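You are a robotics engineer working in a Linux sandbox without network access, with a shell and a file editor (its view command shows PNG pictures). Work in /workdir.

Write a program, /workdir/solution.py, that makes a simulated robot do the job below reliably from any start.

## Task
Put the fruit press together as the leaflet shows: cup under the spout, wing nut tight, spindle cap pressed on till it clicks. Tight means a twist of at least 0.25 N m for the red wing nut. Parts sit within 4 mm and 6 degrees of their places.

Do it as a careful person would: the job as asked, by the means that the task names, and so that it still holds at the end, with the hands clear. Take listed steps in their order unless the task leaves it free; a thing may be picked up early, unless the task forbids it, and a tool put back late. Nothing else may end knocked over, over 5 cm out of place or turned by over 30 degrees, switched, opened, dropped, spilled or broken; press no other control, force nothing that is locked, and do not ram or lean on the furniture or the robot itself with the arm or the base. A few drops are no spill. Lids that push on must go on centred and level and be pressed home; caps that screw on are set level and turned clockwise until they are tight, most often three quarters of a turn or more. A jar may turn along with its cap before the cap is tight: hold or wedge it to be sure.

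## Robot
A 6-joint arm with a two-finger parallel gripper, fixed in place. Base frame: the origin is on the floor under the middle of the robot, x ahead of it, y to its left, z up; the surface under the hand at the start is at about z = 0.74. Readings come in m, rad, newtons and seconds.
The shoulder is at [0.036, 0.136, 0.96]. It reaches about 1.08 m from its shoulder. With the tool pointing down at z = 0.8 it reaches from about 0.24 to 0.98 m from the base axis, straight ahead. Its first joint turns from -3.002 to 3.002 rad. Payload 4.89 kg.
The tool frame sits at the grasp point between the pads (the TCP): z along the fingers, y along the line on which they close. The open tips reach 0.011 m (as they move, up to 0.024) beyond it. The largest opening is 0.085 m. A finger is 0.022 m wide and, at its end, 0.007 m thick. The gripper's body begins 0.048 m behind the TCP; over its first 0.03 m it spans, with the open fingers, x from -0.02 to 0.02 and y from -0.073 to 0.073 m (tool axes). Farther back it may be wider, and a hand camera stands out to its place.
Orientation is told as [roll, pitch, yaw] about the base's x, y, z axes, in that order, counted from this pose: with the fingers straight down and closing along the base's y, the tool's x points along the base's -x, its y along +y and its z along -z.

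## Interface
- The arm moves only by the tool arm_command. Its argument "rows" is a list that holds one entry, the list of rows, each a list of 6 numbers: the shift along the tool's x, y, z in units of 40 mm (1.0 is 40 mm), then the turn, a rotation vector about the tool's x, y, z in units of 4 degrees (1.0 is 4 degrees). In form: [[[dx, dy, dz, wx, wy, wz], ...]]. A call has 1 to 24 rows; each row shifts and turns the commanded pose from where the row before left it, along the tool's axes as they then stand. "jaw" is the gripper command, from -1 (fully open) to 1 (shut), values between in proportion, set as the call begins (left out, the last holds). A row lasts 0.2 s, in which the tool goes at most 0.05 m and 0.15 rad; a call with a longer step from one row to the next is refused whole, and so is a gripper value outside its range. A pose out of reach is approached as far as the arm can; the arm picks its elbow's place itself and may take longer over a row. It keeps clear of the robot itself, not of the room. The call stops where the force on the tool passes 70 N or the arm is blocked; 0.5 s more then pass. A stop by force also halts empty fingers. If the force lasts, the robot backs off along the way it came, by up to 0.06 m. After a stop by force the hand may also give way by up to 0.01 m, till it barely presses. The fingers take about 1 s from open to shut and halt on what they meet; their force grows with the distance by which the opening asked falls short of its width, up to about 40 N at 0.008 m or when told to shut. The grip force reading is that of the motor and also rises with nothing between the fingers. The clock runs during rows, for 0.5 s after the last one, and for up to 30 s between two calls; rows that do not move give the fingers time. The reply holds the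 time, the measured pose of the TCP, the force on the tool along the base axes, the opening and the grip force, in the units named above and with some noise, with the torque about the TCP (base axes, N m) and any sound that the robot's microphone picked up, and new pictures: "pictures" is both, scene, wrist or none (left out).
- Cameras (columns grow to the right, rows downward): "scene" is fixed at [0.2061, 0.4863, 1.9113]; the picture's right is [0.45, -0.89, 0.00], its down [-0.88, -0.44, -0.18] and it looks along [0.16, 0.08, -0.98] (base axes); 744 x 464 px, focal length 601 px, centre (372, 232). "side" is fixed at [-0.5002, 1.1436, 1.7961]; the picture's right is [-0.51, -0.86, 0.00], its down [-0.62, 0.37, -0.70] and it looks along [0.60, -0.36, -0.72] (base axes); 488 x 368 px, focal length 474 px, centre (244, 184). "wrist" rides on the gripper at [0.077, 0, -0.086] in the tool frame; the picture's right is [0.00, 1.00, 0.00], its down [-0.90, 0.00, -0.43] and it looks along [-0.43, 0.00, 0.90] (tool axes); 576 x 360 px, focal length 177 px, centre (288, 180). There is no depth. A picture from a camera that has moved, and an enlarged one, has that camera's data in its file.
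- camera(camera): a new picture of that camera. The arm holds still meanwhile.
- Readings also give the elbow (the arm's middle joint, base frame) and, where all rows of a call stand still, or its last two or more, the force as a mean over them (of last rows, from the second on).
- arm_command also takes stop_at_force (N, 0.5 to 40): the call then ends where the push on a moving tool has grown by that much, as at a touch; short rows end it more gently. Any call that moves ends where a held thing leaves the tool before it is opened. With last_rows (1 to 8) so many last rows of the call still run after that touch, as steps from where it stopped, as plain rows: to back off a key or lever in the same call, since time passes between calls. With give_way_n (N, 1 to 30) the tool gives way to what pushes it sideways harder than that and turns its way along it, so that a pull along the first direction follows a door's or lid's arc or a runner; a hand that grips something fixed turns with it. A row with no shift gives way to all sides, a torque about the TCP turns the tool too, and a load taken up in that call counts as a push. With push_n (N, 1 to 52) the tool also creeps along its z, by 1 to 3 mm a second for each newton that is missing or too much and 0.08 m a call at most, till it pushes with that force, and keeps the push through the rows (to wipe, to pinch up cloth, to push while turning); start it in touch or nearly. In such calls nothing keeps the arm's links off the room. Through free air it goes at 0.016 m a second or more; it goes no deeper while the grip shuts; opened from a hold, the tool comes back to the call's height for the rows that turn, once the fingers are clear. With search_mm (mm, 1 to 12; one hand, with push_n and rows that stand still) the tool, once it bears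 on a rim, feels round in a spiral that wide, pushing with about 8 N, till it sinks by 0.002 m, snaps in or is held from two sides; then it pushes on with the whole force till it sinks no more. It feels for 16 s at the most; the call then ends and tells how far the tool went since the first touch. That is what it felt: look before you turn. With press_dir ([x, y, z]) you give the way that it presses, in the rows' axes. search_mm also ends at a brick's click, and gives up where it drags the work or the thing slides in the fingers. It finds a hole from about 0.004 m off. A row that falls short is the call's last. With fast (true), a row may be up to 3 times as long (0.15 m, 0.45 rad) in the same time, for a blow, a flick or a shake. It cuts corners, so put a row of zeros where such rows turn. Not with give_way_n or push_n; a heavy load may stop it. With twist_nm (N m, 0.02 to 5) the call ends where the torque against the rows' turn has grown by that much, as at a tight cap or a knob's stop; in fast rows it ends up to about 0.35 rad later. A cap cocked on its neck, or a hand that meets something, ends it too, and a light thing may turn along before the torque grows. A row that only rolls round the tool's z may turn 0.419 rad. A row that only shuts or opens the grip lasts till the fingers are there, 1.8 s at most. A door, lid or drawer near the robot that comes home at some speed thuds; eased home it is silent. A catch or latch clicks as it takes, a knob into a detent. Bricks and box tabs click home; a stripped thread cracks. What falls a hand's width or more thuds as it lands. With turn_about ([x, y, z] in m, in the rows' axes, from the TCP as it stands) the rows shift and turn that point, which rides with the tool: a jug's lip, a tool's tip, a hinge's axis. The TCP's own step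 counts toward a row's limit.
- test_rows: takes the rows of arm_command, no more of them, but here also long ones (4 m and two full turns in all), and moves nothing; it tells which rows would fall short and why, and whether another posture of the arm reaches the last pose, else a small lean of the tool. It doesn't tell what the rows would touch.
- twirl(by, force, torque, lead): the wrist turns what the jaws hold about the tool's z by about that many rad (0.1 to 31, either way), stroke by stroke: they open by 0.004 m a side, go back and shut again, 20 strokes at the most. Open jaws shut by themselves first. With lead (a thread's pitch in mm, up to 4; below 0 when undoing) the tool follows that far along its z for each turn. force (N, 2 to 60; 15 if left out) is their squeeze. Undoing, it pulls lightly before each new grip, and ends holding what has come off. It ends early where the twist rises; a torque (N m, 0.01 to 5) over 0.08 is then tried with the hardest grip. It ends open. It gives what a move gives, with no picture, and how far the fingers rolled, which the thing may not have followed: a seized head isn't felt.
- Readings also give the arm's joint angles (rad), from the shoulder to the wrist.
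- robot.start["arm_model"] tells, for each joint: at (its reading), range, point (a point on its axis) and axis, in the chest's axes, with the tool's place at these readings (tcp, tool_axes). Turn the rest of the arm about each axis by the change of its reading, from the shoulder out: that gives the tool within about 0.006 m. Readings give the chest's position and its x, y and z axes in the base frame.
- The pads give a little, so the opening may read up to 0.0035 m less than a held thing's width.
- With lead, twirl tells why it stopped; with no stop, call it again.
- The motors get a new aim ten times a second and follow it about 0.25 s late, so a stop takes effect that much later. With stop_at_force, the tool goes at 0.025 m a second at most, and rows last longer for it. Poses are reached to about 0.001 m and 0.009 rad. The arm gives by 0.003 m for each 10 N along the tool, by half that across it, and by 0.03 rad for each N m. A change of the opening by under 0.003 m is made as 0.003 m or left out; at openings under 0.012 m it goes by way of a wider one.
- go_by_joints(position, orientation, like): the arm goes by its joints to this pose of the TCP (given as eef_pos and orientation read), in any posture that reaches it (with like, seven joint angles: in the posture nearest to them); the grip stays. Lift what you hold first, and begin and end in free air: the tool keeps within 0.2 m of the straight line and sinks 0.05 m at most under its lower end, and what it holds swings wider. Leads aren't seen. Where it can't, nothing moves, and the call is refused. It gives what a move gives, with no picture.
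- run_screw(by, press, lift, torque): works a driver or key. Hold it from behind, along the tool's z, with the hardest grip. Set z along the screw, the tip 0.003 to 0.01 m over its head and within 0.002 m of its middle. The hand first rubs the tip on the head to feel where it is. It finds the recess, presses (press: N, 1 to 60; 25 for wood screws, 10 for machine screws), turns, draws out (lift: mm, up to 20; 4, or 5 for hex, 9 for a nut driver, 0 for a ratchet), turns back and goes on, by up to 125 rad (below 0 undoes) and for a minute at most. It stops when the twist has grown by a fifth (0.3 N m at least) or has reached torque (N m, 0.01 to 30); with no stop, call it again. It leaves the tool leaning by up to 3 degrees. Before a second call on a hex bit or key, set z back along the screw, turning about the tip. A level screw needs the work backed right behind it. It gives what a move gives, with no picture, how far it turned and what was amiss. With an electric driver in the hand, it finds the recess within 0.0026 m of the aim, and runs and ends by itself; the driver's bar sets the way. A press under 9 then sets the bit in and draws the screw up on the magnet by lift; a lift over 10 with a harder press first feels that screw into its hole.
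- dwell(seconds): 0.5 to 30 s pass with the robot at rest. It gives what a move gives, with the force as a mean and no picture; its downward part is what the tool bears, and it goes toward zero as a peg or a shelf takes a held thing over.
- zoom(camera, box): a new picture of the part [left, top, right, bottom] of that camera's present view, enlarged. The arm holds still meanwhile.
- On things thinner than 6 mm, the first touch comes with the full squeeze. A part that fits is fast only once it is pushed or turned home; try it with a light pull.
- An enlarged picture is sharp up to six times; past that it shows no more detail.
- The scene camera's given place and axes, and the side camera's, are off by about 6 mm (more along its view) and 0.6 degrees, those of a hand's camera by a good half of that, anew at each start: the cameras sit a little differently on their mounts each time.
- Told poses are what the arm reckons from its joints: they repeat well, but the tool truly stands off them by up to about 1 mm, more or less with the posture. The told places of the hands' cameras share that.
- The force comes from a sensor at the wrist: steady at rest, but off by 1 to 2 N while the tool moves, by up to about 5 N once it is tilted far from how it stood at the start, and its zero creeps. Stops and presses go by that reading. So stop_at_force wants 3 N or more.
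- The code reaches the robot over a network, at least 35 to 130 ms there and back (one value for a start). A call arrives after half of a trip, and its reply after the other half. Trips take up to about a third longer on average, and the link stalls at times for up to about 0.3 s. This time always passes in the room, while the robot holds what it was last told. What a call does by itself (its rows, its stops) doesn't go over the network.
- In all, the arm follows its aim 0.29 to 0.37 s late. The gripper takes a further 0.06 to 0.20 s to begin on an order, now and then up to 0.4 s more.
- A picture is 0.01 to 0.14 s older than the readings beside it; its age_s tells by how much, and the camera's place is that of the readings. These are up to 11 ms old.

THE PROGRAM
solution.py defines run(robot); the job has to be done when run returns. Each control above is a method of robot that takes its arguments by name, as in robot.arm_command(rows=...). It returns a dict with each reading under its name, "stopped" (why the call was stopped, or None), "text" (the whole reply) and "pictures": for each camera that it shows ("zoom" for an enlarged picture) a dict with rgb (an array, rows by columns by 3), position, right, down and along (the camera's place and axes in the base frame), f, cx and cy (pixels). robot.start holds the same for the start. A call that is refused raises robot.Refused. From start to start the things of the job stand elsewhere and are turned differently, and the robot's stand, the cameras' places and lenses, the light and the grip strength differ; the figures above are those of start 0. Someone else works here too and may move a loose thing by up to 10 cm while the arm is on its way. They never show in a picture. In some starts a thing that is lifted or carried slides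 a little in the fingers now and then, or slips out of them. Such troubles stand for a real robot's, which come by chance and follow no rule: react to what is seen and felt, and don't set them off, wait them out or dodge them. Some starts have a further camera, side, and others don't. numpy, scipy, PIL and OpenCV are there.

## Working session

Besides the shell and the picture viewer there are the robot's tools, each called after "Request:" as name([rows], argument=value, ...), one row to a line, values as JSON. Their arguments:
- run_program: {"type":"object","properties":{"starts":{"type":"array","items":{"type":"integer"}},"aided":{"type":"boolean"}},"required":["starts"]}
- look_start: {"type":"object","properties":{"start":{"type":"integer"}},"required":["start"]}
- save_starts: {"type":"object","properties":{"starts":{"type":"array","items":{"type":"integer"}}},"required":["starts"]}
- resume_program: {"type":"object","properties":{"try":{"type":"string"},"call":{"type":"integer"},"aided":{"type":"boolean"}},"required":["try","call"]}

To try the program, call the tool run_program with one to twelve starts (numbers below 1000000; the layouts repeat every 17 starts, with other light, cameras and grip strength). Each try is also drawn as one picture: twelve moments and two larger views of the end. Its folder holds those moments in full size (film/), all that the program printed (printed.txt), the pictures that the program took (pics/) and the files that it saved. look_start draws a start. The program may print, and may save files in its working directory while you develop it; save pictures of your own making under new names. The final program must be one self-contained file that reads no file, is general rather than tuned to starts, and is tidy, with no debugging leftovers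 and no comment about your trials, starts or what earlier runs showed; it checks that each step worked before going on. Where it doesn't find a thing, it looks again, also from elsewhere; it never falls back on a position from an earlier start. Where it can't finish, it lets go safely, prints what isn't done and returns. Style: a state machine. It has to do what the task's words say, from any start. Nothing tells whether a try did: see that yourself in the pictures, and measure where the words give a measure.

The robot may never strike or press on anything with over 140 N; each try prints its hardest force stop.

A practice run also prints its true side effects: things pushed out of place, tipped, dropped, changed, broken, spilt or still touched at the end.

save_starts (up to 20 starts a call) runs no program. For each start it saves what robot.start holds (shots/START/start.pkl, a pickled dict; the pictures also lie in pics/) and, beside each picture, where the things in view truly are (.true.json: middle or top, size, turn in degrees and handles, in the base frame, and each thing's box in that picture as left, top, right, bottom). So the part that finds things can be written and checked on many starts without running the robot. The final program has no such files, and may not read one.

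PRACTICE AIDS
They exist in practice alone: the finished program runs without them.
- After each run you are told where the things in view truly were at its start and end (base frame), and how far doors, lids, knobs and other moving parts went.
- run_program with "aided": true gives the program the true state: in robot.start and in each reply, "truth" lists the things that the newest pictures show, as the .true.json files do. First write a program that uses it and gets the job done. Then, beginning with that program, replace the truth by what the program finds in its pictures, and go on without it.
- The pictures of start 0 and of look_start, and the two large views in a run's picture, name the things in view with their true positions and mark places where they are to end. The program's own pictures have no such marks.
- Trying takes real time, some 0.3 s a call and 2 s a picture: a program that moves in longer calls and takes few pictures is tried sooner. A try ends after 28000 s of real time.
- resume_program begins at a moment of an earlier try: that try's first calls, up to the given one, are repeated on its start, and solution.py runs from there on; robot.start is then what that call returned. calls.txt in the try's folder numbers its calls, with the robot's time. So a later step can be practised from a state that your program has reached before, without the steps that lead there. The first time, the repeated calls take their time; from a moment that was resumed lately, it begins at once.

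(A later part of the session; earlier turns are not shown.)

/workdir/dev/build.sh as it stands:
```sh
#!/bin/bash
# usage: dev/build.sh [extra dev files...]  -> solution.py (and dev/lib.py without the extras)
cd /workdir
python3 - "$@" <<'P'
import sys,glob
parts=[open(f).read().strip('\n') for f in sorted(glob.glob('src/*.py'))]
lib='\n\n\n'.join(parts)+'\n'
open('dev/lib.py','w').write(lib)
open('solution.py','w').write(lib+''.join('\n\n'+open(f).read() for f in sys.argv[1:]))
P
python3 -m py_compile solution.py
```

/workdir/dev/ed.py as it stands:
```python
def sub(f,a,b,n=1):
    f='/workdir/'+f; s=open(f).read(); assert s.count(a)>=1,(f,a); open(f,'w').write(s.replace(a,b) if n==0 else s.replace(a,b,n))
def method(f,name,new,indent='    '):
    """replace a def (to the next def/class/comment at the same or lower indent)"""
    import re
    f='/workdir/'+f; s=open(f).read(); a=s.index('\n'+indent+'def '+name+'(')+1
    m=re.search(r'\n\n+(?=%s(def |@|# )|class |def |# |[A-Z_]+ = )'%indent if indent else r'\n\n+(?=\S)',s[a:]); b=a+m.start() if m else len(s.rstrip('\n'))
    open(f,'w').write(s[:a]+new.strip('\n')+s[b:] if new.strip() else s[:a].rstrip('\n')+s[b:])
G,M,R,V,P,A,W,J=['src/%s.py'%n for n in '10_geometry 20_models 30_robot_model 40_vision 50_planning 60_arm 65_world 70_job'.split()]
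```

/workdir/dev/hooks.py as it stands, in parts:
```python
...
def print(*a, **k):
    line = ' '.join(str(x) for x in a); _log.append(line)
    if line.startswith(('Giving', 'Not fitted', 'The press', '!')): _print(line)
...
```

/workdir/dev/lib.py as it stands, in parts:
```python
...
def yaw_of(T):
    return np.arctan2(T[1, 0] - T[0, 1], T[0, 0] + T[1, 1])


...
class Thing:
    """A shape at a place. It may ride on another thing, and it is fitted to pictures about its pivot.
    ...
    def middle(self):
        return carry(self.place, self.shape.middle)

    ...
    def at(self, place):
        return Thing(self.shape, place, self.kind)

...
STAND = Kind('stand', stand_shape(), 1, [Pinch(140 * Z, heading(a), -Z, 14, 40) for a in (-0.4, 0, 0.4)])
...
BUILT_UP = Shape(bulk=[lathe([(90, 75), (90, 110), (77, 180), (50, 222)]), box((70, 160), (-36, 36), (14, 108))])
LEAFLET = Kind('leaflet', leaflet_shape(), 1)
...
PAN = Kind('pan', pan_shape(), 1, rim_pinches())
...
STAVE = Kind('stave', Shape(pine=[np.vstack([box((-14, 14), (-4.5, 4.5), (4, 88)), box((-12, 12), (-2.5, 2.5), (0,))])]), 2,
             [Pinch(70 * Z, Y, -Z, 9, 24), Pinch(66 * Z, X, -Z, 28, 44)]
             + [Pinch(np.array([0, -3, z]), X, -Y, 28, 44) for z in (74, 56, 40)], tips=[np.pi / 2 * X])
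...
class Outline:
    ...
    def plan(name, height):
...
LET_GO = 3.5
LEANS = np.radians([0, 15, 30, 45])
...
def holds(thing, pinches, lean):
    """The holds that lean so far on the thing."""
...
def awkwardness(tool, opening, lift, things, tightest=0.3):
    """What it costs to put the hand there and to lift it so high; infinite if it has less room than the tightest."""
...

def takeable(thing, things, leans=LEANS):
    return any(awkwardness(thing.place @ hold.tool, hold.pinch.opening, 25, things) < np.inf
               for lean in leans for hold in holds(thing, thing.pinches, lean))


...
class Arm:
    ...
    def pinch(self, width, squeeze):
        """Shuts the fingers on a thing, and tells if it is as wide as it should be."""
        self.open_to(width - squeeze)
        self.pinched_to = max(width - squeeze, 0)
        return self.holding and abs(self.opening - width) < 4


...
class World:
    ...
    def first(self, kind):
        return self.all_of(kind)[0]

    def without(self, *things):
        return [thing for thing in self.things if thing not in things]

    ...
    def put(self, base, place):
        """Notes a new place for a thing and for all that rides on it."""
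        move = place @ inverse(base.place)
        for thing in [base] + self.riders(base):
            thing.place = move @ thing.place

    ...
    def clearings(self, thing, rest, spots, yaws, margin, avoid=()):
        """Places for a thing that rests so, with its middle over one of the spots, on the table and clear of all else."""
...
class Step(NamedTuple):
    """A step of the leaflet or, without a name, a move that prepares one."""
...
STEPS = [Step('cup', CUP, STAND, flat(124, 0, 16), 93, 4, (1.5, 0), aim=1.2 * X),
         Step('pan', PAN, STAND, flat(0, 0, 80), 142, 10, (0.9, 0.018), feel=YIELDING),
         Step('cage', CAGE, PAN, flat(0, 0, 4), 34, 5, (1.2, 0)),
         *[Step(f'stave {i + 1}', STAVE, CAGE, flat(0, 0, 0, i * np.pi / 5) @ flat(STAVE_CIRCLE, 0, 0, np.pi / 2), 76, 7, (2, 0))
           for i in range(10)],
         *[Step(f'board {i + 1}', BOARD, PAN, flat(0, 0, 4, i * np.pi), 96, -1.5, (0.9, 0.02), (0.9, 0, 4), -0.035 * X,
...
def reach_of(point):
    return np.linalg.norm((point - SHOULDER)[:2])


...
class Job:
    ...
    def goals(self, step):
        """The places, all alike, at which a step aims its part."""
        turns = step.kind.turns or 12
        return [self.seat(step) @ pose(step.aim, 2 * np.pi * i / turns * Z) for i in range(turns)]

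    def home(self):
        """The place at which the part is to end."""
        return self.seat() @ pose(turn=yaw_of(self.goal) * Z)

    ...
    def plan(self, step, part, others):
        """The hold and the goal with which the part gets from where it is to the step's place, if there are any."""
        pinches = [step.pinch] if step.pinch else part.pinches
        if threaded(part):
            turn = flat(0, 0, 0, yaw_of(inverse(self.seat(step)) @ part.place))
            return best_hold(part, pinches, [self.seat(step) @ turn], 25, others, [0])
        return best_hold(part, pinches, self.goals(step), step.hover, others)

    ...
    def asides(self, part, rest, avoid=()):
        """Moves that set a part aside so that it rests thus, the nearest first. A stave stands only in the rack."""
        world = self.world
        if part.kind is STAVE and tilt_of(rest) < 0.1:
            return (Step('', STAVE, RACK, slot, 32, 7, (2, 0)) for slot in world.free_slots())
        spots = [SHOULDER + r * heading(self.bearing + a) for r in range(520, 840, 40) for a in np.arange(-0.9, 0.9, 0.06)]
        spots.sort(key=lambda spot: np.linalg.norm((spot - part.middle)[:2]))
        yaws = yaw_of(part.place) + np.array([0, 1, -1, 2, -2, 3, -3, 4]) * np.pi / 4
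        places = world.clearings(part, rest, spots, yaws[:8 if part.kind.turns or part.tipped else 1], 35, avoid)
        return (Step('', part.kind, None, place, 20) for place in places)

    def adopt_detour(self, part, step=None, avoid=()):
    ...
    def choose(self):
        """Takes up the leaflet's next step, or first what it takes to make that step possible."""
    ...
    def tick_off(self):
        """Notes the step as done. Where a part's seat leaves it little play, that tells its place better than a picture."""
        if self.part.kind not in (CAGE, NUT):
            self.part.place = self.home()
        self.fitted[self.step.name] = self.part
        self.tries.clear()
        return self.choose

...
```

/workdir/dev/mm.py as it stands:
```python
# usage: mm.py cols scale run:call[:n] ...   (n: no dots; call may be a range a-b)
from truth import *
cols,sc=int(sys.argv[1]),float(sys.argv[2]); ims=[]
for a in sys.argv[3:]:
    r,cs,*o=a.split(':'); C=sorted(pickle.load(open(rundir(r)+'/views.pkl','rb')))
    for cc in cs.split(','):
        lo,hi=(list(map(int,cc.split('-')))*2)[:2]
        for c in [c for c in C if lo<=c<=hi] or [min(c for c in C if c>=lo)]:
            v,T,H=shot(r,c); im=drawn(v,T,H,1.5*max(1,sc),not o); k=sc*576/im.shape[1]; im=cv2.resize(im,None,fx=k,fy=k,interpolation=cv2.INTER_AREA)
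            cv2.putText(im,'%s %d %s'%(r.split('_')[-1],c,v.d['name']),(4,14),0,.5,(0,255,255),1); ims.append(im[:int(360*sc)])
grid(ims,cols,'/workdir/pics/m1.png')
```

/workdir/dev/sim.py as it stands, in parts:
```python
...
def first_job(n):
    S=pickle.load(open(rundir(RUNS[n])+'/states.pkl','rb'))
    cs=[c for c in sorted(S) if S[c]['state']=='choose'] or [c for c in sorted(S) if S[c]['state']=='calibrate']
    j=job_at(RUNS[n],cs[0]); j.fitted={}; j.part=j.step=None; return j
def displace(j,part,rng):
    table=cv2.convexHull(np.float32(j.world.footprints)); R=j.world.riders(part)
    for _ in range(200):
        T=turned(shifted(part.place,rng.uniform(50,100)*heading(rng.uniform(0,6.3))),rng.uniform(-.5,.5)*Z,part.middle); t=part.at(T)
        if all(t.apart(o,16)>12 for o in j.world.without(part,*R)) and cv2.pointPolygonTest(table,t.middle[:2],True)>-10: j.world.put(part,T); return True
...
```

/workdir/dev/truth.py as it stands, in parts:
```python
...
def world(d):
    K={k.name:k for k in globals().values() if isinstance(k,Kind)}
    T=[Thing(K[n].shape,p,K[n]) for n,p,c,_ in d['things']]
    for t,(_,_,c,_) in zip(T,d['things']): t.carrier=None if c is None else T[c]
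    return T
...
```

```bash
cd /workdir/dev && cat > _t.py <<'E'
from sim import *
n,seed=7,701
j=first_job(n); w=j.world; rng=np.random.default_rng(seed)
victim=rng.choice([t for t in w.things if t.carrier is None and t.kind is not LEAFLET]); print(victim.kind.name)
j.choose(); displace(j,w.first(STAND),rng); j.choose(); print(j.step.name); w.put(j.part,j.home()); j.part.carrier=w.first(STAND); j.tick_off()
pan=w.first(PAN); O=w.without(pan); st=STEPS[1]
print([(t.kind.name,np.round(t.middle[:2]),round(reach_of(t.middle))) for t in w.things if t.kind is not STAVE], yaw_of(w.first(STAND).place),yaw_of(pan.place))
print('takeable',takeable(pan,O), [takeable(pan,O,[l]) for l in LEANS])
for lean in LEANS:
    H=list(holds(pan,pan.pinches,lean))
    a=[i for i,h in enumerate(H) if awkwardness(pan.place@h.tool,h.pinch.opening,25,O)<np.inf]
    b=[i for i,h in enumerate(H) if awkwardness(j.goals(st)[0]@h.tool,h.pinch.width+LET_GO,st.hover,O,-1.2)<np.inf]
    print(lean,a,b)
avoid=[Thing(BUILT_UP,w.first(STAND).place)]
M=list(itertools.islice(j.asides(pan,pan.righted,avoid),400)); print(len(M),[np.round(m.place[:2,3]) for m in M[::20]])
print([(bool(j.plan(m,pan,O)),bool(j.plan(st,pan.at(m.place),O))) for m in M[:400:9]])
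E
python3 _t.py
```

```text
stand
cup
[('stand', array([424., 695.]), 785), ('rack', array([765., 431.]), 826), ('leaflet', array([649., 813.]), 1004), ('pan', array([266., 951.]), 973), ('cage', array([137., 731.]), 735), ('cup', array([456., 619.]), 735), ('plate', array([537., 289.]), 558), ('wing nut', array([346., 450.]), 533), ('board', array([578., 412.]), 662), ('board', array([857., 497.]), 939), ('block', array([680., 269.]), 676), ('block', array([697., 128.]), 649), ('cap', array([291., 512.]), 562)] -1.1708208657471753 2.0416613990983787
takeable True [True, True, True, True]
0.0 [4, 5, 6, 7, 8, 9, 10, 11, 12, 13, 14, 15] [0, 1, 2, 3, 20, 22, 23, 24, 25, 26, 27, 28, 29, 30, 31, 32, 33]
0.2617993877991494 [4, 8, 9, 12, 13, 16, 17, 18, 19, 20, 21, 22, 23, 24, 25, 26, 27, 30, 31, 34, 35, 38, 39] [2, 3, 6, 7, 10, 11, 32, 33, 36, 37, 40, 44, 45, 46, 48, 49, 50, 51, 52, 53, 54, 55, 56, 57, 58, 59, 60, 61, 62, 63, 64, 65, 66, 67]
0.5235987755982988 [0, 4, 5, 8, 9, 12, 13, 16, 17, 20, 21, 22, 23, 26, 27, 30, 31, 34, 35, 38, 39, 43] [3, 6, 7, 10, 11, 14, 15, 28, 29, 32, 33, 36, 37, 40, 44, 45, 48, 49, 52, 53, 54, 55, 56, 57, 58, 59, 60, 61, 62, 63, 64, 65, 66, 67]
0.7853981633974483 [12, 13, 16, 17, 22, 23, 26, 27, 30, 31] [3, 6, 7, 10, 11, 14, 15, 18, 19, 28, 29, 32, 33, 36, 37, 40, 44, 45, 48, 49, 52, 53, 54, 55, 56, 57, 58, 59, 60, 61, 62, 63, 64, 65, 66, 67]
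0 []
[]
```

```bash
cd /workdir/dev && cat > _e.py <<'E'
from ed import *
sub(J,'''        yaws = yaw_of(part.place) + np.array([0, 1, -1, 2, -2, 3, -3, 4]) * np.pi / 4
        places = world.clearings(part, rest, spots, yaws[:8 if part.kind.turns or part.tipped else 1], 35, avoid)
        return (Step('', part.kind, None, place, 20) for place in places)
''','''        yaws = yaw_of(part.place) + np.pi / 4 * np.array([0, 1, -1, 2, -2, 3, -3, 4] if part.kind.turns or part.tipped else [0])
        return (Step('', part.kind, None, place, 20)
                for margin in (35, 12) for place in world.clearings(part, rest, spots, yaws, margin, avoid))
''')
E
python3 _e.py; cd ..; dev/build.sh dev/hooks.py; cd dev; python3 sim.py '[7]' '[1]'; FALL=cup timeout 400 python3 sim.py 'range(17)' '[1]' > /tmp/sA.txt & FALL=stave timeout 400 python3 sim.py 'range(17)' '[1]' > /tmp/sB.txt; wait; cat /tmp/sA.txt /tmp/sB.txt
```

```text
7 701 *stand@785* ~pan(2/4) ^board L-45(18/17) ok cpu4
0 1 *fell@547* cup L30(23/23) ok cpu0
1 101 *fell@543* ~cup L30(23/19) cup(25/17) ok cpu2
2 201 *fell@561* cup L30(23/17) ok cpu2
3 301 *fell@602* cup L30(23/11) ok cpu0
4 401 *fell@574* cup L30(18/14) ok cpu0
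5 501 *fell@630* ~cup L30(23/14) cup(25/17) ok cpu1
6 601 *fell@515* ~cup L30(23/25) cup(25/17) ok cpu1
7 701 *fell@571* cup L30(23/12) ok cpu0
8 801 *fell@612* cup L30(15/13) ok cpu0
9 901 *fell@565* cup L30(13/14) ok cpu0
10 1001 *fell@528* ~cup(23/18) ~cup L30(23/25) cup(25/17) ok cpu12
11 1101 *fell@583* cup L30(23/23) ok cpu0
12 1201 *fell@546* cup L45(22/6) ok cpu0
13 1301 *fell@579* ~cup L30(23/25) cup(25/17) ok cpu1
14 1401 *fell@679* cup L30(8/14) ok cpu0
15 1501 *fell@577* cup L30(23/23) ok cpu0
16 1601 *fell@567* ~cup L30(23/21) cup(25/17) ok cpu1
0 1 *fell@752* ^stave L30(3/1) ok cpu2
1 101 *fell@925* ~stave L15(1/2) ^stave L30(3/18) ok cpu4
2 201 *fell@860* NOPLAN stave cpu2
3 301 *fell@891* NOPLAN stave cpu1
4 401 *fell@905* NOPLAN stave cpu1
5 501 *fell@988* NOPLAN stave cpu0
6 601 *fell@819* ^stave L30(1/7) ok cpu1
7 701 *fell@898* NOPLAN stave cpu1
8 801 *fell@805* ~stave(3/2) ^stave L30(3/5) ok cpu2
9 901 *fell@803* NOPLAN stave cpu1
10 1001 *fell@892* ^stave L30(3/22) ok cpu2
11 1101 *fell@856* NOPLAN stave cpu1
12 1201 *fell@782* ^stave L30(3/15) ok cpu1
13 1301 *fell@700* ^stave L30(3/16) ok cpu1
14 1401 *fell@941* NOPLAN stave cpu0
15 1501 *fell@764* NOPLAN stave cpu1
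16 1601 *fell@807* ~stave(2/2) ^stave L30(3/25) ok cpu4
```

```bash
cd /workdir && dev/build.sh dev/hooks.py && rm -rf /tmp/src_034 && cp -r src /tmp/src_034
```

```text
(no output)
```

Request:
run_program(starts=[126,137,139,127,128,129,130,131], aided=true)

```text
start 126: the program ran to its end; ended at 1343 s after 603 calls; force stops 0; side effects: none; picture: runs/034_start126/film.png
truly, at the start (base frame, m): press stand middle [0.412, 0.598, 0.845], turned 47.0 degrees; blue juice cup middle [0.468, 0.38, 0.766], turned 11.0 degrees; white juice pan middle [0.267, 0.949, 0.751], turned -154.0 degrees; hoop cage middle [0.137, 0.731, 0.773], turned -40.0 degrees; stave middle [0.68, 0.474, 0.792], turned -45.0 degrees; stave middle [0.712, 0.442, 0.792], turned -45.0 degrees; stave middle [0.744, 0.411, 0.792], turned -45.0 degrees; stave middle [0.776, 0.379, 0.792], turned -45.0 degrees; stave middle [0.808, 0.347, 0.792], turned -45.0 degrees; stave middle [0.714, 0.508, 0.792], turned -45.0 degrees; stave middle [0.746, 0.476, 0.792], turned -45.0 degrees; stave middle [0.778, 0.445, 0.792], turned -45.0 degrees; stave middle [0.81, 0.413, 0.792], turned -45.0 degrees; stave middle [0.842, 0.381, 0.792], turned -45.0 degrees; half-round pressing board middle [0.854, 0.493, 0.761], turned 109.0 degrees; pressing block middle [0.691, 0.127, 0.759], turned 36.0 degrees
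truly, at the end (base frame, m): press stand middle [0.412, 0.598, 0.845], turned 47.0 degrees; blue juice cup middle [0.473, 0.543, 0.782], turned -63.0 degrees; white juice pan middle [0.396, 0.614, 0.831], turned 47.0 degrees; hoop cage middle [0.382, 0.628, 0.857], turned -61.0 degrees; stave middle [0.409, 0.684, 0.868], turned -25.0 degrees; stave middle [0.436, 0.658, 0.868], turned 119.0 degrees; stave middle [0.371, 0.689, 0.868], turned 11.0 degrees; stave middle [0.444, 0.62, 0.868], turned 83.0 degrees; stave middle [0.337, 0.67, 0.868], turned 47.0 degrees; stave middle [0.428, 0.585, 0.868], turned 47.0 degrees; stave middle [0.321, 0.635, 0.868], turned 83.0 degrees; stave middle [0.395, 0.567, 0.868], turned 11.0 degrees; stave middle [0.328, 0.598, 0.868], turned 119.0 degrees; stave middle [0.356, 0.571, 0.868], turned -25.0 degrees; half-round pressing board middle [0.361, 0.648, 0.845], turned 47.0 degrees; pressing block middle [0.396, 0.642, 0.879], turned 48.0 degrees
The press is put together.
!cup 1.4/-0/0 pan 1.2/0/0 cage 1.5/-0/0 board 2.3/0/0 block 1.3/1/0 staves(10) 2.2/0/0
fitted 20 rss 353

start 137: the program ran to its end; ended at 959 s after 499 calls; force stops 0; side effects: none; picture: runs/034_start137/film.png
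truly, at the start (base frame, m): press stand middle [0.364, 0.713, 0.845], turned 142.0 degrees; blue juice cup middle [0.391, 0.452, 0.766], turned -176.0 degrees; white juice pan middle [0.181, 0.972, 0.751], turned -166.0 degrees; hoop cage middle [-0.041, 0.833, 0.773], turned 71.0 degrees; stave middle [0.547, 0.634, 0.792], turned -55.0 degrees; stave middle [0.573, 0.597, 0.792], turned -55.0 degrees; stave middle [0.599, 0.56, 0.792], turned -55.0 degrees; stave middle [0.625, 0.524, 0.792], turned -55.0 degrees; stave middle [0.651, 0.487, 0.792], turned -55.0 degrees; stave middle [0.586, 0.662, 0.792], turned -55.0 degrees; stave middle [0.612, 0.625, 0.792], turned -55.0 degrees; stave middle [0.638, 0.588, 0.792], turned -55.0 degrees; stave middle [0.664, 0.552, 0.792], turned -55.0 degrees; stave middle [0.69, 0.515, 0.792], turned -55.0 degrees; half-round pressing board middle [0.486, 0.499, 0.761], turned -40.0 degrees; pressing block middle [0.477, 0.318, 0.759], turned -127.0 degrees
truly, at the end (base frame, m): press stand middle [0.364, 0.713, 0.845], turned 142.0 degrees; blue juice cup middle [0.414, 0.777, 0.782], turned -155.0 degrees; white juice pan middle [0.35, 0.693, 0.831], turned 142.0 degrees; hoop cage middle [0.386, 0.669, 0.875], turned -7.0 degrees; stave middle [0.547, 0.634, 0.792], turned -55.0 degrees; stave middle [0.573, 0.597, 0.792], turned -55.0 degrees; stave middle [0.599, 0.56, 0.792], turned -55.0 degrees; stave middle [0.625, 0.524, 0.792], turned -55.0 degrees; stave middle [0.653, 0.49, 0.792], turned -54.0 degrees; stave middle [0.586, 0.662, 0.792], turned -55.0 degrees; stave middle [0.612, 0.625, 0.792], turned -55.0 degrees; stave middle [0.638, 0.588, 0.792], turned -55.0 degrees; stave middle [0.664,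 0.552, 0.792], turned -55.0 degrees; stave middle [0.69, 0.515, 0.792], turned -55.0 degrees; half-round pressing board middle [0.486, 0.499, 0.761], turned -40.0 degrees; pressing block middle [0.477, 0.318, 0.759], turned -127.0 degrees
Giving up: withdrew the part too often.
Not fitted: stave 1, stave 2, stave 3, stave 4, stave 5, stave 6, stave 7, stave 8, stave 9, stave 10, board 1, board 2, block 1, block 2, plate, wing nut, cap.
!cup 0.8/0/0 pan 1.6/0/0 cage 52.3/-5/0 board 254.7/-2/0 block 389.6/-89/0 staves(10) 335.6/56/5
fitted 3 rss 354

start 139: the program ran to its end; ended at 1506 s after 683 calls; force stops 0; side effects: none; picture: runs/034_start139/film.png
truly, at the start (base frame, m): press stand middle [0.502, 0.672, 0.845], turned -86.0 degrees; blue juice cup middle [0.464, 0.444, 0.766], turned -51.0 degrees; white juice pan middle [0.29, 0.938, 0.751], turned -40.0 degrees; hoop cage middle [0.221, 0.714, 0.773], turned 138.0 degrees; stave middle [0.679, 0.58, 0.792], turned -47.0 degrees; stave middle [0.709, 0.547, 0.792], turned -47.0 degrees; stave middle [0.74, 0.514, 0.792], turned -47.0 degrees; stave middle [0.77, 0.481, 0.792], turned -47.0 degrees; stave middle [0.801, 0.448, 0.792], turned -47.0 degrees; stave middle [0.714, 0.613, 0.792], turned -47.0 degrees; stave middle [0.744, 0.58, 0.792], turned -47.0 degrees; stave middle [0.775, 0.547, 0.792], turned -47.0 degrees; stave middle [0.805, 0.514, 0.792], turned -47.0 degrees; stave middle [0.836, 0.48, 0.792], turned -47.0 degrees; half-round pressing board middle [0.623, 0.482, 0.761], turned -60.0 degrees; pressing block middle [0.671, 0.186, 0.759], turned -117.0 degrees
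truly, at the end (base frame, m): press stand middle [0.48, 0.644, 0.845], turned -97.0 degrees; blue juice cup middle [0.4, 0.654, 0.782], turned -88.0 degrees; white juice pan middle [0.505, 0.642, 0.831], turned -96.0 degrees; hoop cage middle [0.523, 0.639, 0.857], turned 119.0 degrees; stave middle [0.549, 0.695, 0.868], turned -25.0 degrees; stave middle [0.577, 0.669, 0.868], turned 119.0 degrees; stave middle [0.511, 0.7, 0.868], turned 11.0 degrees; stave middle [0.584, 0.631, 0.868], turned 83.0 degrees; stave middle [0.478, 0.681, 0.868], turned 47.0 degrees; stave middle [0.568, 0.596, 0.868], turned 47.0 degrees; stave middle [0.461, 0.647, 0.868], turned 83.0 degrees; stave middle [0.535, 0.578, 0.868], turned 11.0 degrees; stave middle [0.468, 0.609, 0.868], turned 119.0 degrees; stave middle [0.497, 0.583, 0.868], turned -25.0 degrees; half-round pressing board middle [0.551, 0.636, 0.845], turned -97.0 degrees; pressing block middle [0.524, 0.659, 0.879], turned -97.0 degrees
The press is put together.
!cup 1.4/-0/0 pan 2.1/1/0 cage 1.3/-0/0 board 1.6/0/0 block 0.3/0/0 staves(10) 1.7/0/0
fitted 20 rss 356

start 127: the program ran to its end; ended at 1340 s after 643 calls; force stops 0; side effects: none; picture: runs/034_start127/film.png
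truly, at the start (base frame, m): press stand middle [0.432, 0.704, 0.845], turned -49.0 degrees; blue juice cup middle [0.436, 0.456, 0.766], turned -169.0 degrees; white juice pan middle [0.104, 0.958, 0.751], turned -22.0 degrees; hoop cage middle [0.177, 0.713, 0.773], turned -44.0 degrees; stave middle [0.565, 0.653, 0.792], turned -65.0 degrees; stave middle [0.583, 0.612, 0.792], turned -65.0 degrees; stave middle [0.602, 0.572, 0.792], turned -65.0 degrees; stave middle [0.621, 0.531, 0.792], turned -65.0 degrees; stave middle [0.64, 0.49, 0.792], turned -65.0 degrees; stave middle [0.608, 0.673, 0.792], turned -65.0 degrees; stave middle [0.627, 0.632, 0.792], turned -65.0 degrees; stave middle [0.646, 0.592, 0.792], turned -65.0 degrees; stave middle [0.664, 0.551, 0.792], turned -65.0 degrees; stave middle [0.683, 0.51, 0.792], turned -65.0 degrees; half-round pressing board middle [0.518, 0.506, 0.761], turned -49.0 degrees; pressing block middle [0.779, 0.287, 0.759], turned -171.0 degrees
truly, at the end (base frame, m): press stand middle [0.401, 0.676, 0.845], turned -50.0 degrees; blue juice cup middle [0.339, 0.622, 0.782], turned -159.0 degrees; white juice pan middle [0.419, 0.691, 0.831], turned -50.0 degrees; hoop cage middle [0.433, 0.703, 0.857], turned -51.0 degrees; stave middle [0.372, 0.699, 0.868], turned -87.0 degrees; stave middle [0.381, 0.736, 0.868], turned -123.0 degrees; stave middle [0.411, 0.76, 0.868], turned -159.0 degrees; stave middle [0.482, 0.742, 0.868], turned -50.0 degrees; stave middle [0.449, 0.762, 0.868], turned 165.0 degrees; stave middle [0.418, 0.643, 0.868], turned 165.0 degrees; stave middle [0.386, 0.663, 0.868], turned -51.0 degrees; stave middle [0.456, 0.645, 0.868], turned -159.0 degrees; stave middle [0.486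, 0.669, 0.868], turned -123.0 degrees; stave middle [0.496, 0.706, 0.868], turned -86.0 degrees; half-round pressing board middle [0.411, 0.684, 0.845], turned 129.0 degrees; pressing block middle [0.445, 0.686, 0.879], turned 129.0 degrees
The press is put together.
!cup 1.5/0/0 pan 0.1/0/0 cage 0.2/-1/0 board 1.4/-1/0 block 2.0/-1/0 staves(10) 1.6/1/0
fitted 20 rss 352

start 128: the program ran to its end; ended at 1328 s after 597 calls; force stops 0; side effects: none; picture: runs/034_start128/film.png
truly, at the start (base frame, m): press stand middle [0.394, 0.651, 0.845], turned -139.0 degrees; blue juice cup middle [0.373, 0.407, 0.766], turned -9.0 degrees; white juice pan middle [0.174, 0.887, 0.751], turned -139.0 degrees; hoop cage middle [0.126, 0.67, 0.773], turned 47.0 degrees; stave middle [0.564, 0.493, 0.792], turned -45.0 degrees; stave middle [0.595, 0.461, 0.792], turned -45.0 degrees; stave middle [0.627, 0.429, 0.792], turned -45.0 degrees; stave middle [0.659, 0.397, 0.792], turned -45.0 degrees; stave middle [0.69, 0.365, 0.792], turned -45.0 degrees; stave middle [0.598, 0.527, 0.792], turned -45.0 degrees; stave middle [0.63, 0.495, 0.792], turned -45.0 degrees; stave middle [0.661, 0.463, 0.792], turned -45.0 degrees; stave middle [0.693, 0.431, 0.792], turned -45.0 degrees; stave middle [0.724, 0.399, 0.792], turned -45.0 degrees; half-round pressing board middle [0.741, 0.514, 0.761], turned -127.0 degrees; pressing block middle [0.714, 0.256, 0.759], turned 4.0 degrees
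truly, at the end (base frame, m): press stand middle [0.394, 0.651, 0.845], turned -139.0 degrees; blue juice cup middle [0.34, 0.713, 0.782], turned 93.0 degrees; white juice pan middle [0.409, 0.635, 0.831], turned -139.0 degrees; hoop cage middle [0.421, 0.62, 0.857], turned 39.0 degrees; stave middle [0.455, 0.673, 0.868], turned -33.0 degrees; stave middle [0.418, 0.683, 0.868], turned 3.0 degrees; stave middle [0.479, 0.643, 0.868], turned 111.0 degrees; stave middle [0.382, 0.669, 0.868], turned 39.0 degrees; stave middle [0.482, 0.605, 0.868], turned 75.0 degrees; stave middle [0.362, 0.636, 0.868], turned 75.0 degrees; stave middle [0.461, 0.573, 0.868], turned 39.0 degrees; stave middle [0.364, 0.598, 0.868], turned 111.0 degrees; stave middle [0.425, 0.559, 0.868], turned 3.0 degrees; stave middle [0.388, 0.568, 0.868], turned -33.0 degrees; half-round pressing board middle [0.44, 0.599, 0.845], turned -139.0 degrees; pressing block middle [0.406, 0.606, 0.879], turned 41.0 degrees
The press is put together.
!cup 0.2/-0/0 pan 1.8/0/0 cage 0.9/-2/0 board 0.8/0/0 block 0.5/-0/0 staves(10) 3.1/2/0
fitted 20 rss 356

start 129: the program ran to its end; ended at 1455 s after 695 calls; force stops 0; side effects: none; picture: runs/034_start129/film.png
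truly, at the start (base frame, m): press stand middle [0.416, 0.694, 0.845], turned 123.0 degrees; blue juice cup middle [0.352, 0.443, 0.766], turned 99.0 degrees; white juice pan middle [0.258, 0.949, 0.751], turned -141.0 degrees; hoop cage middle [0.093, 0.803, 0.773], turned -145.0 degrees; stave middle [0.555, 0.596, 0.792], turned -37.0 degrees; stave middle [0.591, 0.569, 0.792], turned -37.0 degrees; stave middle [0.627, 0.542, 0.792], turned -37.0 degrees; stave middle [0.663, 0.515, 0.792], turned -37.0 degrees; stave middle [0.7, 0.488, 0.792], turned -37.0 degrees; stave middle [0.584, 0.634, 0.792], turned -37.0 degrees; stave middle [0.62, 0.607, 0.792], turned -37.0 degrees; stave middle [0.656, 0.581, 0.792], turned -37.0 degrees; stave middle [0.692, 0.554, 0.792], turned -37.0 degrees; stave middle [0.728, 0.527, 0.792], turned -37.0 degrees; half-round pressing board middle [0.574, 0.469, 0.761], turned -51.0 degrees; pressing block middle [0.651, 0.276, 0.759], turned -174.0 degrees
truly, at the end (base frame, m): press stand middle [0.416, 0.694, 0.845], turned 123.0 degrees; blue juice cup middle [0.483, 0.739, 0.782], turned 97.0 degrees; white juice pan middle [0.395, 0.681, 0.831], turned 123.0 degrees; hoop cage middle [0.381, 0.67, 0.857], turned -164.0 degrees; stave middle [0.402, 0.729, 0.868], turned -20.0 degrees; stave middle [0.432, 0.705, 0.868], turned 124.0 degrees; stave middle [0.364, 0.73, 0.868], turned 16.0 degrees; stave middle [0.442, 0.668, 0.868], turned 88.0 degrees; stave middle [0.332, 0.709, 0.868], turned 52.0 degrees; stave middle [0.429, 0.632, 0.868], turned 52.0 degrees; stave middle [0.318, 0.673, 0.868], turned 88.0 degrees; stave middle [0.398, 0.611, 0.868], turned 16.0 degrees; stave middle [0.329, 0.636,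 0.868], turned 124.0 degrees; stave middle [0.359, 0.612, 0.868], turned -20.0 degrees; half-round pressing board middle [0.404, 0.686, 0.845], turned -55.0 degrees; pressing block middle [0.37, 0.687, 0.879], turned 125.0 degrees
The press is put together.
!cup 1.8/0/0 pan 1.3/0/0 cage 1.1/1/0 board 1.2/2/0 block 0.9/2/0 staves(10) 1.6/1/0
fitted 20 rss 353

start 130: the program ran to its end; ended at 1356 s after 629 calls; force stops 0; side effects: none; picture: runs/034_start130/film.png
truly, at the start (base frame, m): press stand middle [0.388, 0.61, 0.845], turned -63.0 degrees; blue juice cup middle [0.16, 0.571, 0.766], turned 111.0 degrees; white juice pan middle [0.191, 0.953, 0.751], turned 105.0 degrees; hoop cage middle [0.089, 0.719, 0.773], turned 126.0 degrees; stave middle [0.58, 0.557, 0.792], turned -56.0 degrees; stave middle [0.604, 0.519, 0.792], turned -56.0 degrees; stave middle [0.629, 0.482, 0.792], turned -56.0 degrees; stave middle [0.654, 0.444, 0.792], turned -56.0 degrees; stave middle [0.679, 0.407, 0.792], turned -56.0 degrees; stave middle [0.62, 0.584, 0.792], turned -56.0 degrees; stave middle [0.644, 0.546, 0.792], turned -56.0 degrees; stave middle [0.669, 0.509, 0.792], turned -56.0 degrees; stave middle [0.694, 0.471, 0.792], turned -56.0 degrees; stave middle [0.719, 0.434, 0.792], turned -56.0 degrees; half-round pressing board middle [0.506, 0.424, 0.761], turned 129.0 degrees; pressing block middle [0.633, 0.078, 0.759], turned -156.0 degrees
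truly, at the end (base frame, m): press stand middle [0.388, 0.61, 0.845], turned -63.0 degrees; blue juice cup middle [0.315, 0.573, 0.782], turned 87.0 degrees; white juice pan middle [0.409, 0.62, 0.831], turned -63.0 degrees; hoop cage middle [0.426, 0.628, 0.857], turned 81.0 degrees; stave middle [0.381, 0.671, 0.868], turned -135.0 degrees; stave middle [0.487, 0.619, 0.868], turned 81.0 degrees; stave middle [0.415, 0.689, 0.868], turned 9.0 degrees; stave middle [0.481, 0.657, 0.868], turned 117.0 degrees; stave middle [0.453, 0.683, 0.868], turned -27.0 degrees; stave middle [0.398, 0.572, 0.868], turned 153.0 degrees; stave middle [0.371, 0.599, 0.868], turned 117.0 degrees; stave middle [0.436, 0.567, 0.868], turned 9.0 degrees; stave middle [0.364, 0.637, 0.868], turned 81.0 degrees; stave middle [0.47, 0.584, 0.868], turned 45.0 degrees; half-round pressing board middle [0.399, 0.615, 0.845], turned 117.0 degrees; pressing block middle [0.434, 0.611, 0.879], turned -63.0 degrees
The press is put together.
!cup 0.2/-0/0 pan 0.7/0/0 cage 1.2/-0/0 board 2.0/-0/0 block 0.6/0/0 staves(10) 2.1/0/0
fitted 20 rss 350

start 131: the program ran to its end; ended at 1321 s after 624 calls; force stops 0; side effects: none; picture: runs/034_start131/film.png
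truly, at the start (base frame, m): press stand middle [0.481, 0.623, 0.845], turned 79.0 degrees; blue juice cup middle [0.417, 0.396, 0.766], turned -78.0 degrees; white juice pan middle [0.247, 0.935, 0.751], turned 54.0 degrees; hoop cage middle [0.13, 0.769, 0.773], turned -42.0 degrees; stave middle [0.649, 0.491, 0.792], turned -44.0 degrees; stave middle [0.681, 0.459, 0.792], turned -44.0 degrees; stave middle [0.714, 0.428, 0.792], turned -44.0 degrees; stave middle [0.746, 0.397, 0.792], turned -44.0 degrees; stave middle [0.779, 0.366, 0.792], turned -44.0 degrees; stave middle [0.682, 0.525, 0.792], turned -44.0 degrees; stave middle [0.714, 0.494, 0.792], turned -44.0 degrees; stave middle [0.747, 0.463, 0.792], turned -44.0 degrees; stave middle [0.779, 0.432, 0.792], turned -44.0 degrees; stave middle [0.812, 0.401, 0.792], turned -44.0 degrees; half-round pressing board middle [0.882, 0.489, 0.761], turned 148.0 degrees; pressing block middle [0.681, 0.235, 0.759], turned -71.0 degrees
truly, at the end (base frame, m): press stand middle [0.481, 0.623, 0.845], turned 79.0 degrees; blue juice cup middle [0.562, 0.607, 0.782], turned -119.0 degrees; white juice pan middle [0.459, 0.628, 0.831], turned 79.0 degrees; hoop cage middle [0.441, 0.631, 0.857], turned -65.0 degrees; stave middle [0.472, 0.685, 0.868], turned -29.0 degrees; stave middle [0.498, 0.657, 0.868], turned 115.0 degrees; stave middle [0.434, 0.693, 0.868], turned 7.0 degrees; stave middle [0.503, 0.619, 0.868], turned 79.0 degrees; stave middle [0.399, 0.676, 0.868], turned 43.0 degrees; stave middle [0.484, 0.586, 0.868], turned 43.0 degrees; stave middle [0.381, 0.643, 0.868], turned 79.0 degrees; stave middle [0.449, 0.57, 0.868], turned 7.0 degrees; stave middle [0.386, 0.604, 0.868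], turned 115.0 degrees; stave middle [0.412, 0.577, 0.868], turned -29.0 degrees; half-round pressing board middle [0.413, 0.637, 0.845], turned 79.0 degrees; pressing block middle [0.444, 0.652, 0.879], turned -101.0 degrees
The press is put together.
!cup 0.6/0/0 pan 1.2/0/0 cage 1.2/0/0 board 1.0/0/0 block 1.4/0/0 staves(10) 2.6/0/0
fitted 20 rss 354
```

```bash
cd /workdir; python3 dev/sm.py '034*'
```

```text
034_start126: cup@15 -0,D(0.92); pan@39 1,(0.64); cage@66 1,(0.38); s3@85 1,(0.71); s2@105 1,(0.80); s4@127 1,(0.77); s1@147 1,(0.79); s5@167 0,(0.77); s10@187 1,(0.82); s6@207 1,(0.78); s9@228 1,(0.76); s7@248 1,(0.77); s8@270 1,(0.73); ^board@290 1,; board 1@309 aiglS51,-3,(0.48); ^board@333 1,; board 2@352 aiglS51,-3,(0.55); block 1@377 -0,(0.80); block 2@401 6,-0,(0.81); plate@426 0,(0.70); wing nut@447 10,s*13T(0.80 0 -1 0 -1 -1 -12); cap@572 aigcl1,P(0.63)<finish@600> !cup 1.4/-0/0 pan 1.2/0/0 cage 1.5/-0/0 board 2.3/0/0 block  

034_start127: ~wing nut@15 1,; ~stand@34 aigD; cup@46 2,D(0.58); pan@70 0,(0.64); cage@95 0,(0.41); s3@114 3,(0.76); s2@134 2,(0.84 -3 -0 -0 -0 0 -0); s4@154 1,(0.85); s1@174 1,(0.84); s5@195 1,(0.80); s10@215 1,(0.86); s6@235 1,(0.82); s9@255 0,(0.86); s7@275 1,(0.80); s8@295 1,(0.86); ^board@315 2,; board 1@335 aiglS51,-3,(0.40); ^board@359 1,; board 2@380 aiglS51,-3,(0.70); block 2@404 1,(0.81); block 1@427 aigc<recover@438><retrieve@439><inspect@439>-0,(0.76); plate@468 1,(0.77); wing nut@489 10,s*13T(0.81 -1 0 -0 0 1 -62); cap@613 aigcl2,P(0.65)<finish@640> !cup 1.5/0/0 pan 0.1/0/0 cage 0.2/-1/0 board 1.4/-1/0 block  

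034_start128: cup@15 -0,D(0.94); pan@39 0,(0.71); cage@64 0,(0.45); s3@83 2,(0.79 3 1 -0 -0 -0 -1); s4@103 1,(0.77 3 -0 -0 -0 -0 -1); s2@123 1,(0.79); s5@144 1,(0.78); s1@164 1,(0.82); s6@184 1,(0.83 3 -0 -0 0 -0 -0); s10@205 1,(0.84); s7@225 1,(0.83); s9@247 1,(0.77); s8@267 1,(0.83); ^board@287 0,; board 1@307 aiglS50,-4,(0.63); ^board@331 1,; board 2@350 aiglS51,-3,(0.38); block 2@374 -1,(0.78); block 1@399 1,(0.88); plate@422 0,(0.78); wing nut@443 10,s*13T(0.83 0 -0 -1 -0 -1 -9); cap@568 aigcl1,P(0.66)<finish@595> !cup 0.2/-0/0 pan 1.8/0/0 cage 0.9/-2/0 board 0.8/0/0 block  

034_start129: ~cap@15 -0,; cup@34 -1,D(0.93); pan@58 0,(0.69); cage@83 aig<recover@93><retrieve@94><inspect@94>aiaaigc<recover@118><retrieve@118><inspect@118>0,(0.42); s4@141 1,(0.82); s3@161 1,(0.80); s5@183 0,(0.78); s2@204 0,(0.73); s6@224 2,(0.86); s1@244 2,(0.81); s7@265 -0,(0.81); s10@286 1,(0.74); s8@307 2,(0.77); s9@328 1,(0.73); ^board@349 0,; board 1@368 aiglS51,1,0,1,1,1,1,1,-4,(0.74); ^board@406 aigc<recover@417><retrieve@418><inspect@418>1,; board 2@444 aiglS51,-3,(0.53); block 1@468 -0,(0.77); block 2@491 -1,(0.67); plate@518 -0,(0.77); wing nut@539 10,s*13T(0.67 -0 1 -0 -0 2 -68); cap@665 aigcl0,P(0.70)<finish@692> !cup 1.8/0/0 pan 1.3/0/0 cage 1.1/1/0 board 1.2/2/0 block 0. 

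034_start130: cup@16 aia0,D(0.85); pan@49 0,(0.69); cage@76 1,(0.43); s4@95 0,(0.80); s3@115 1,(0.85); s5@137 1,(0.91); s2@157 1,(0.89); s6@177 1,(0.91); s1@197 1,(0.90); s7@217 1,(0.87); s10@239 0,(0.85); s8@259 1,(0.82); s9@280 1,(0.87); ^board@302 0,; board 1@321 aiglS51,-3,(0.48); ^board@345 1,; board 2@367 aiglS50,-3,(0.76); block 2@391 1,(0.68); block 1@414 0,(0.75); plate@437 aigc<recover@448><retrieve@449><inspect@449>0,(0.74); wing nut@474 10,s*13T(0.83 -0 -0 -1 -1 -1 -74); cap@599 aigcl2,P(0.72)<finish@626> !cup 0.2/-0/0 pan 0.7/0/0 cage 1.2/-0/0 board 2.0/-0/0 block 

034_start131: cup@15 -0,D(0.94); pan@39 1,(0.63); cage@64 1,(0.36); s4@83 1,(0.71); s3@104 1,(0.81); s5@127 1,(0.79); s2@147 1,(0.78); s6@167 1,(0.82); s1@187 2,(0.85); s7@207 1,(0.82 3 -1 -0 -0 -0 -0); s10@227 2,(0.78); s8@247 1,(0.73); s9@268 2,(0.73); ^board@288 1,; board 1@307 aiglS51,-3,(0.62); ^board@331 aigc<recover@342><retrieve@343><inspect@343>1,; board 2@366 aiglS52,-3,(0.39); block 1@390 -0,(0.77); block 2@413 1,(0.78); plate@437 1,(0.79); wing nut@459 aia11,s*13T(0.74 1 0 -1 -0 1 -110); cap@593 aigcl1,P(0.73)<finish@621> !cup 0.6/0/0 pan 1.2/0/0 cage 1.2/0/0 board 1.0/0/0 block 1. 

034_start137: ~cap@15 aigc<recover@26><retrieve@27><inspect@27>; cup@34 0,D(0.89); pan@58 2,(0.54); cage@84 13,14,12,13,14,12,13,15,12,Wcl13,13,14,14,13,13,13,13,13,Wcl12,14,13,15,15,13,13,12,14,Wcl13,14,14,13,13,12,13,13,13,Wcl12,14,12,13,12,12,12,14,13,Wcl9,5,5,(0.21); stave 3@227 aigcl17,17,20,16,18,17,21,25,24,Wcl16,16,18,16,17,16,20,16,18,Wcl27,16,16,16,15,16,15,19,15,17,Wcl16,16,19,16,18,16,20,16,18,Wcl31,16,16,18,15,16,16,18,15,16,Wcl16,16,17,16,17,16,20,16,19,Wcl28,16,16,16,15,15,15,19,15,16,Wcl16,16,16,16,17,16,19,16,18,Wcl16,16,17,16,17,16,20,15,18,W<abandon@493> Giving up: withdrew the part too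 often.<finish@497> !cup 0.8/0/0 pan 1.6/0/0 cage 52.3/-5/0 board 254.7/-2/0 blo 

034_start139: ~stand@15 aigD; cup@27 0,D(0.80); pan@51 1,(0.58); cage@76 1,(0.36); s4@95 1,(0.75); s3@115 0,(0.78); s5@137 0,(0.81); s2@162 1,(0.74); s6@182 1,(0.76); s1@202 2,(0.72); s7@222 0,(0.76); s10@243 2,(0.73); s8@263 2,(0.71); s9@284 1,(0.70); ^board@305 aigc<recover@316><retrieve@317><inspect@317>1,; board 1@340 aiglS52,2,-3,(0.48); ~board@366 1,<retrieve@385><inspect@385>0,<retrieve@409><inspect@409>; ^board@413 1,; board 2@435 aiglS50,-3,(0.51); block 2@460 2,(0.72); block 1@483 2,(0.74); plate@506 0,(0.77); wing nut@527 10,s*13T(0.65 -0 0 -1 -1 1 -102); cap@652 aigcl1,P(0.74)<finish@680> !cup 1.4/-0/0 pan 2.1/1/0 cage 1.3/-0/0 board 1.6/0/0 block  
```

```bash
cd /workdir && grep -n "cage \|#8[0-9] \|#9[0-9] \|#10[0-9] " runs/034_start137/log.txt | grep -v "^.*survey\|stave" | cut -c1-260 | sed -n 1,40p; cd dev; python3 mm.py 3 0.9 034_start137:84-102
```

```text
2:stand 336 686 52; rack 616 580 -55; leaflet 504 881 48; pan 184 963 104; cage -44 842 16; cup 389 458 0; plate 615 410 -0; wing nut 138 711 60; board 465 484 50; board 600 265 -143; block 733 472 51; block 474 324 -37; cap 261 843 0 Tstand(-1.9 5.7 0.0 0 t0)
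53:   #81 t207.8 stop_at_force=8.00 give_way_n=1.50 z112.8 F [-0.7, 0.9, -1.1] M [-0.08, 0.2, 0.03] w3.2/25N stopped in row 18: touch STOP
56:   #82 t209.0 jaw=0.47 z112.8 F [-0.3, 0.6, 1.0] M [-0.09, 0.0, -0.03] w22.7/0N 
60:cage CHOOSE #84-84 cpu0.2 pitch -0 tip [-62.    0.   52.5] roll -0.2/-0.4
61:   #85 t213.8 jaw=0.25 z152.8 F [-0.1, 0.4, 0.3] M [-0.05, -0.01, -0.05] w32.0/0N 
62:cage APPROACH #84-87 cpu0.7 cage:0.47,0.47,0.47,0.41 wing nut:0.66 dcage[-0.4 -0.6 -0.0 | 0.0 0.0 0.7] dwing nut[0.5 -0.7 -0.0 | -0.0 0.0 -0.0] Tstand(-0.6 -0.1 -0.1 0 t0) Tcage(-1.1 0.2 -0.0 -0 t0)
63:   #89 t220.8 stop_at_force=6.00 z115.7 F [-0.1, 0.0, 0.3] M [0.0, -0.02, 0.0] w32.0/0N 
64:cage AIM #87-90 cpu0.1 cage:0.37 dcage[0.9 0.2 0.0 | -0.0 -0.0 -0.1] Tstand(-0.6 -0.1 -0.1 0 t0) Tcage(-0.2 0.6 -0.0 -0 t0)
65:   #92 t224.6 stop_at_force=4.00 z76.7 F [0.0, 0.5, 0.5] M [-0.06, 0.02, 0.0] w32.0/0N 
66:   #93 t225.8 jaw=0.84 z76.8 F [0.1, -0.2, 2.2] M [-0.16, -0.03, 0.02] w14.0/23N 
67:cage GRASP #90-94 cpu0.0
68:cage CARRY #94-97 cpu2.1 stand:0.44,0.34,0.34,0.32 Tstand(-0.6 -0.1 -0.1 0 t0) Tcage(-0.6 0.7 0.9 0 t0)
69:cage ALIGN #97-99 cpu3.2 pan:0.52 slide[0.5 0.1 -1.4 | -0.1 0.1 -0.1] Tstand(-0.6 -0.1 -0.1 0 t0) Tcage(-0.9 -0.2 1.0 -1 t0)
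70:   #100 t243.4 stop_at_force=5.00 z172.3 F [0.3, -0.2, -0.7] M [-0.02, 0.07, -0.01] w14.0/22N stopped in row 15: touch STOP
72:   #102 t246.4 stop_at_force=5.00 z173.5 F [0.2, 0.2, -0.8] M [-0.03, 0.06, 0.0] w14.0/23N stopped in row 5: touch STOP
74:   #104 t249.8 stop_at_force=5.00 z171.8 F [0.6, 0.4, -0.8] M [-0.05, 0.06, 0.02] w14.0/23N stopped in row 7: touch STOP
76:   #106 t253.0 stop_at_force=5.00 z172.3 F [0.6, 0.3, -0.3] M [-0.08, 0.04, 0.01] w14.0/23N stopped in row 6: touch STOP
78:   #108 t256.1 stop_at_force=5.00 z173.7 F [0.0, 0.1, -0.9] M [0.0, 0.03, 0.0] w14.0/23N stopped in row 5: touch STOP
88:cage INSERT #99-116 cpu0.1
89:cage WITHDRAW #116-118 cpu0.0
90:cage CARRY #118-121 cpu1.2 stand:0.45,0.34,0.34,0.27 Tstand(-0.6 -0.1 -0.1 0 t0) Tcage(-0.9 1.8 6.0 0 t3)
91:cage ALIGN #121-123 cpu3.6 pan:0.50 slide[-0.8 0.1 0.7 | 0.5 2.5 0.1] Tstand(-0.6 -0.1 -0.1 0 t0) Tcage(-1.8 -0.1 1.0 0 t0)
110:cage INSERT #123-140 cpu0.1
111:cage WITHDRAW #140-142 cpu0.0
112:cage CARRY #142-145 cpu1.8 stand:0.43,0.36,0.36,0.29 Tstand(-0.6 -0.1 -0.1 0 t0) Tcage(-0.8 -0.1 6.0 -1 t2)
113:cage ALIGN #145-147 cpu3.7 pan:0.50 slide[-0.8 -0.2 0.4 | -0.1 2.5 0.1] Tstand(-0.6 -0.1 -0.1 0 t0) Tcage(-1.0 0.4 1.9 -0 t0)
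132:cage INSERT #147-164 cpu0.1
133:cage WITHDRAW #164-166 cpu0.0
134:cage CARRY #166-169 cpu2.0 stand:0.46,0.38,0.38,0.27 Tstand(-0.6 -0.1 -0.1 0 t0) Tcage(-1.0 2.4 4.9 1 t2)
135:cage ALIGN #169-171 cpu3.5 pan:0.51 slide[-0.4 -0.0 0.3 | -0.0 1.6 -0.1] Tstand(-0.6 -0.1 -0.1 0 t0) Tcage(-1.0 0.5 1.0 0 t0)
154:cage INSERT #171-188 cpu0.1
155:cage WITHDRAW #188-190 cpu0.0
156:cage CARRY #190-193 cpu1.7 stand:0.46,0.34,0.34,0.25 Tstand(-0.6 -0.1 -0.1 0 t0) Tcage(-1.0 1.5 4.0 -1 t2)
157:cage ALIGN #193-195 cpu3.5 pan:0.44 Tstand(-0.6 -0.1 -0.1 0 t0) Tcage(-0.0 0.3 4.9 0 t2)
176:cage INSERT #195-212 cpu0.1
177:cage WITHDRAW #212-214 cpu0.0
178:cage CARRY #214-217 cpu2.1 stand:0.44,0.33,0.33,0.22 Tstand(-0.6 -0.1 -0.1 0 t0) Tcage(-0.0 0.3 5.9 0 t3)
179:cage ALIGN #217-219 cpu3.4 pan:0.46 Tstand(-0.6 -0.1 -0.1 0 t0) Tcage(0.2 1.3 6.0 -0 t3)
186:cage INSERT #219-224 cpu0.0
188:cage RELEASE #224-226 cpu0.0
```

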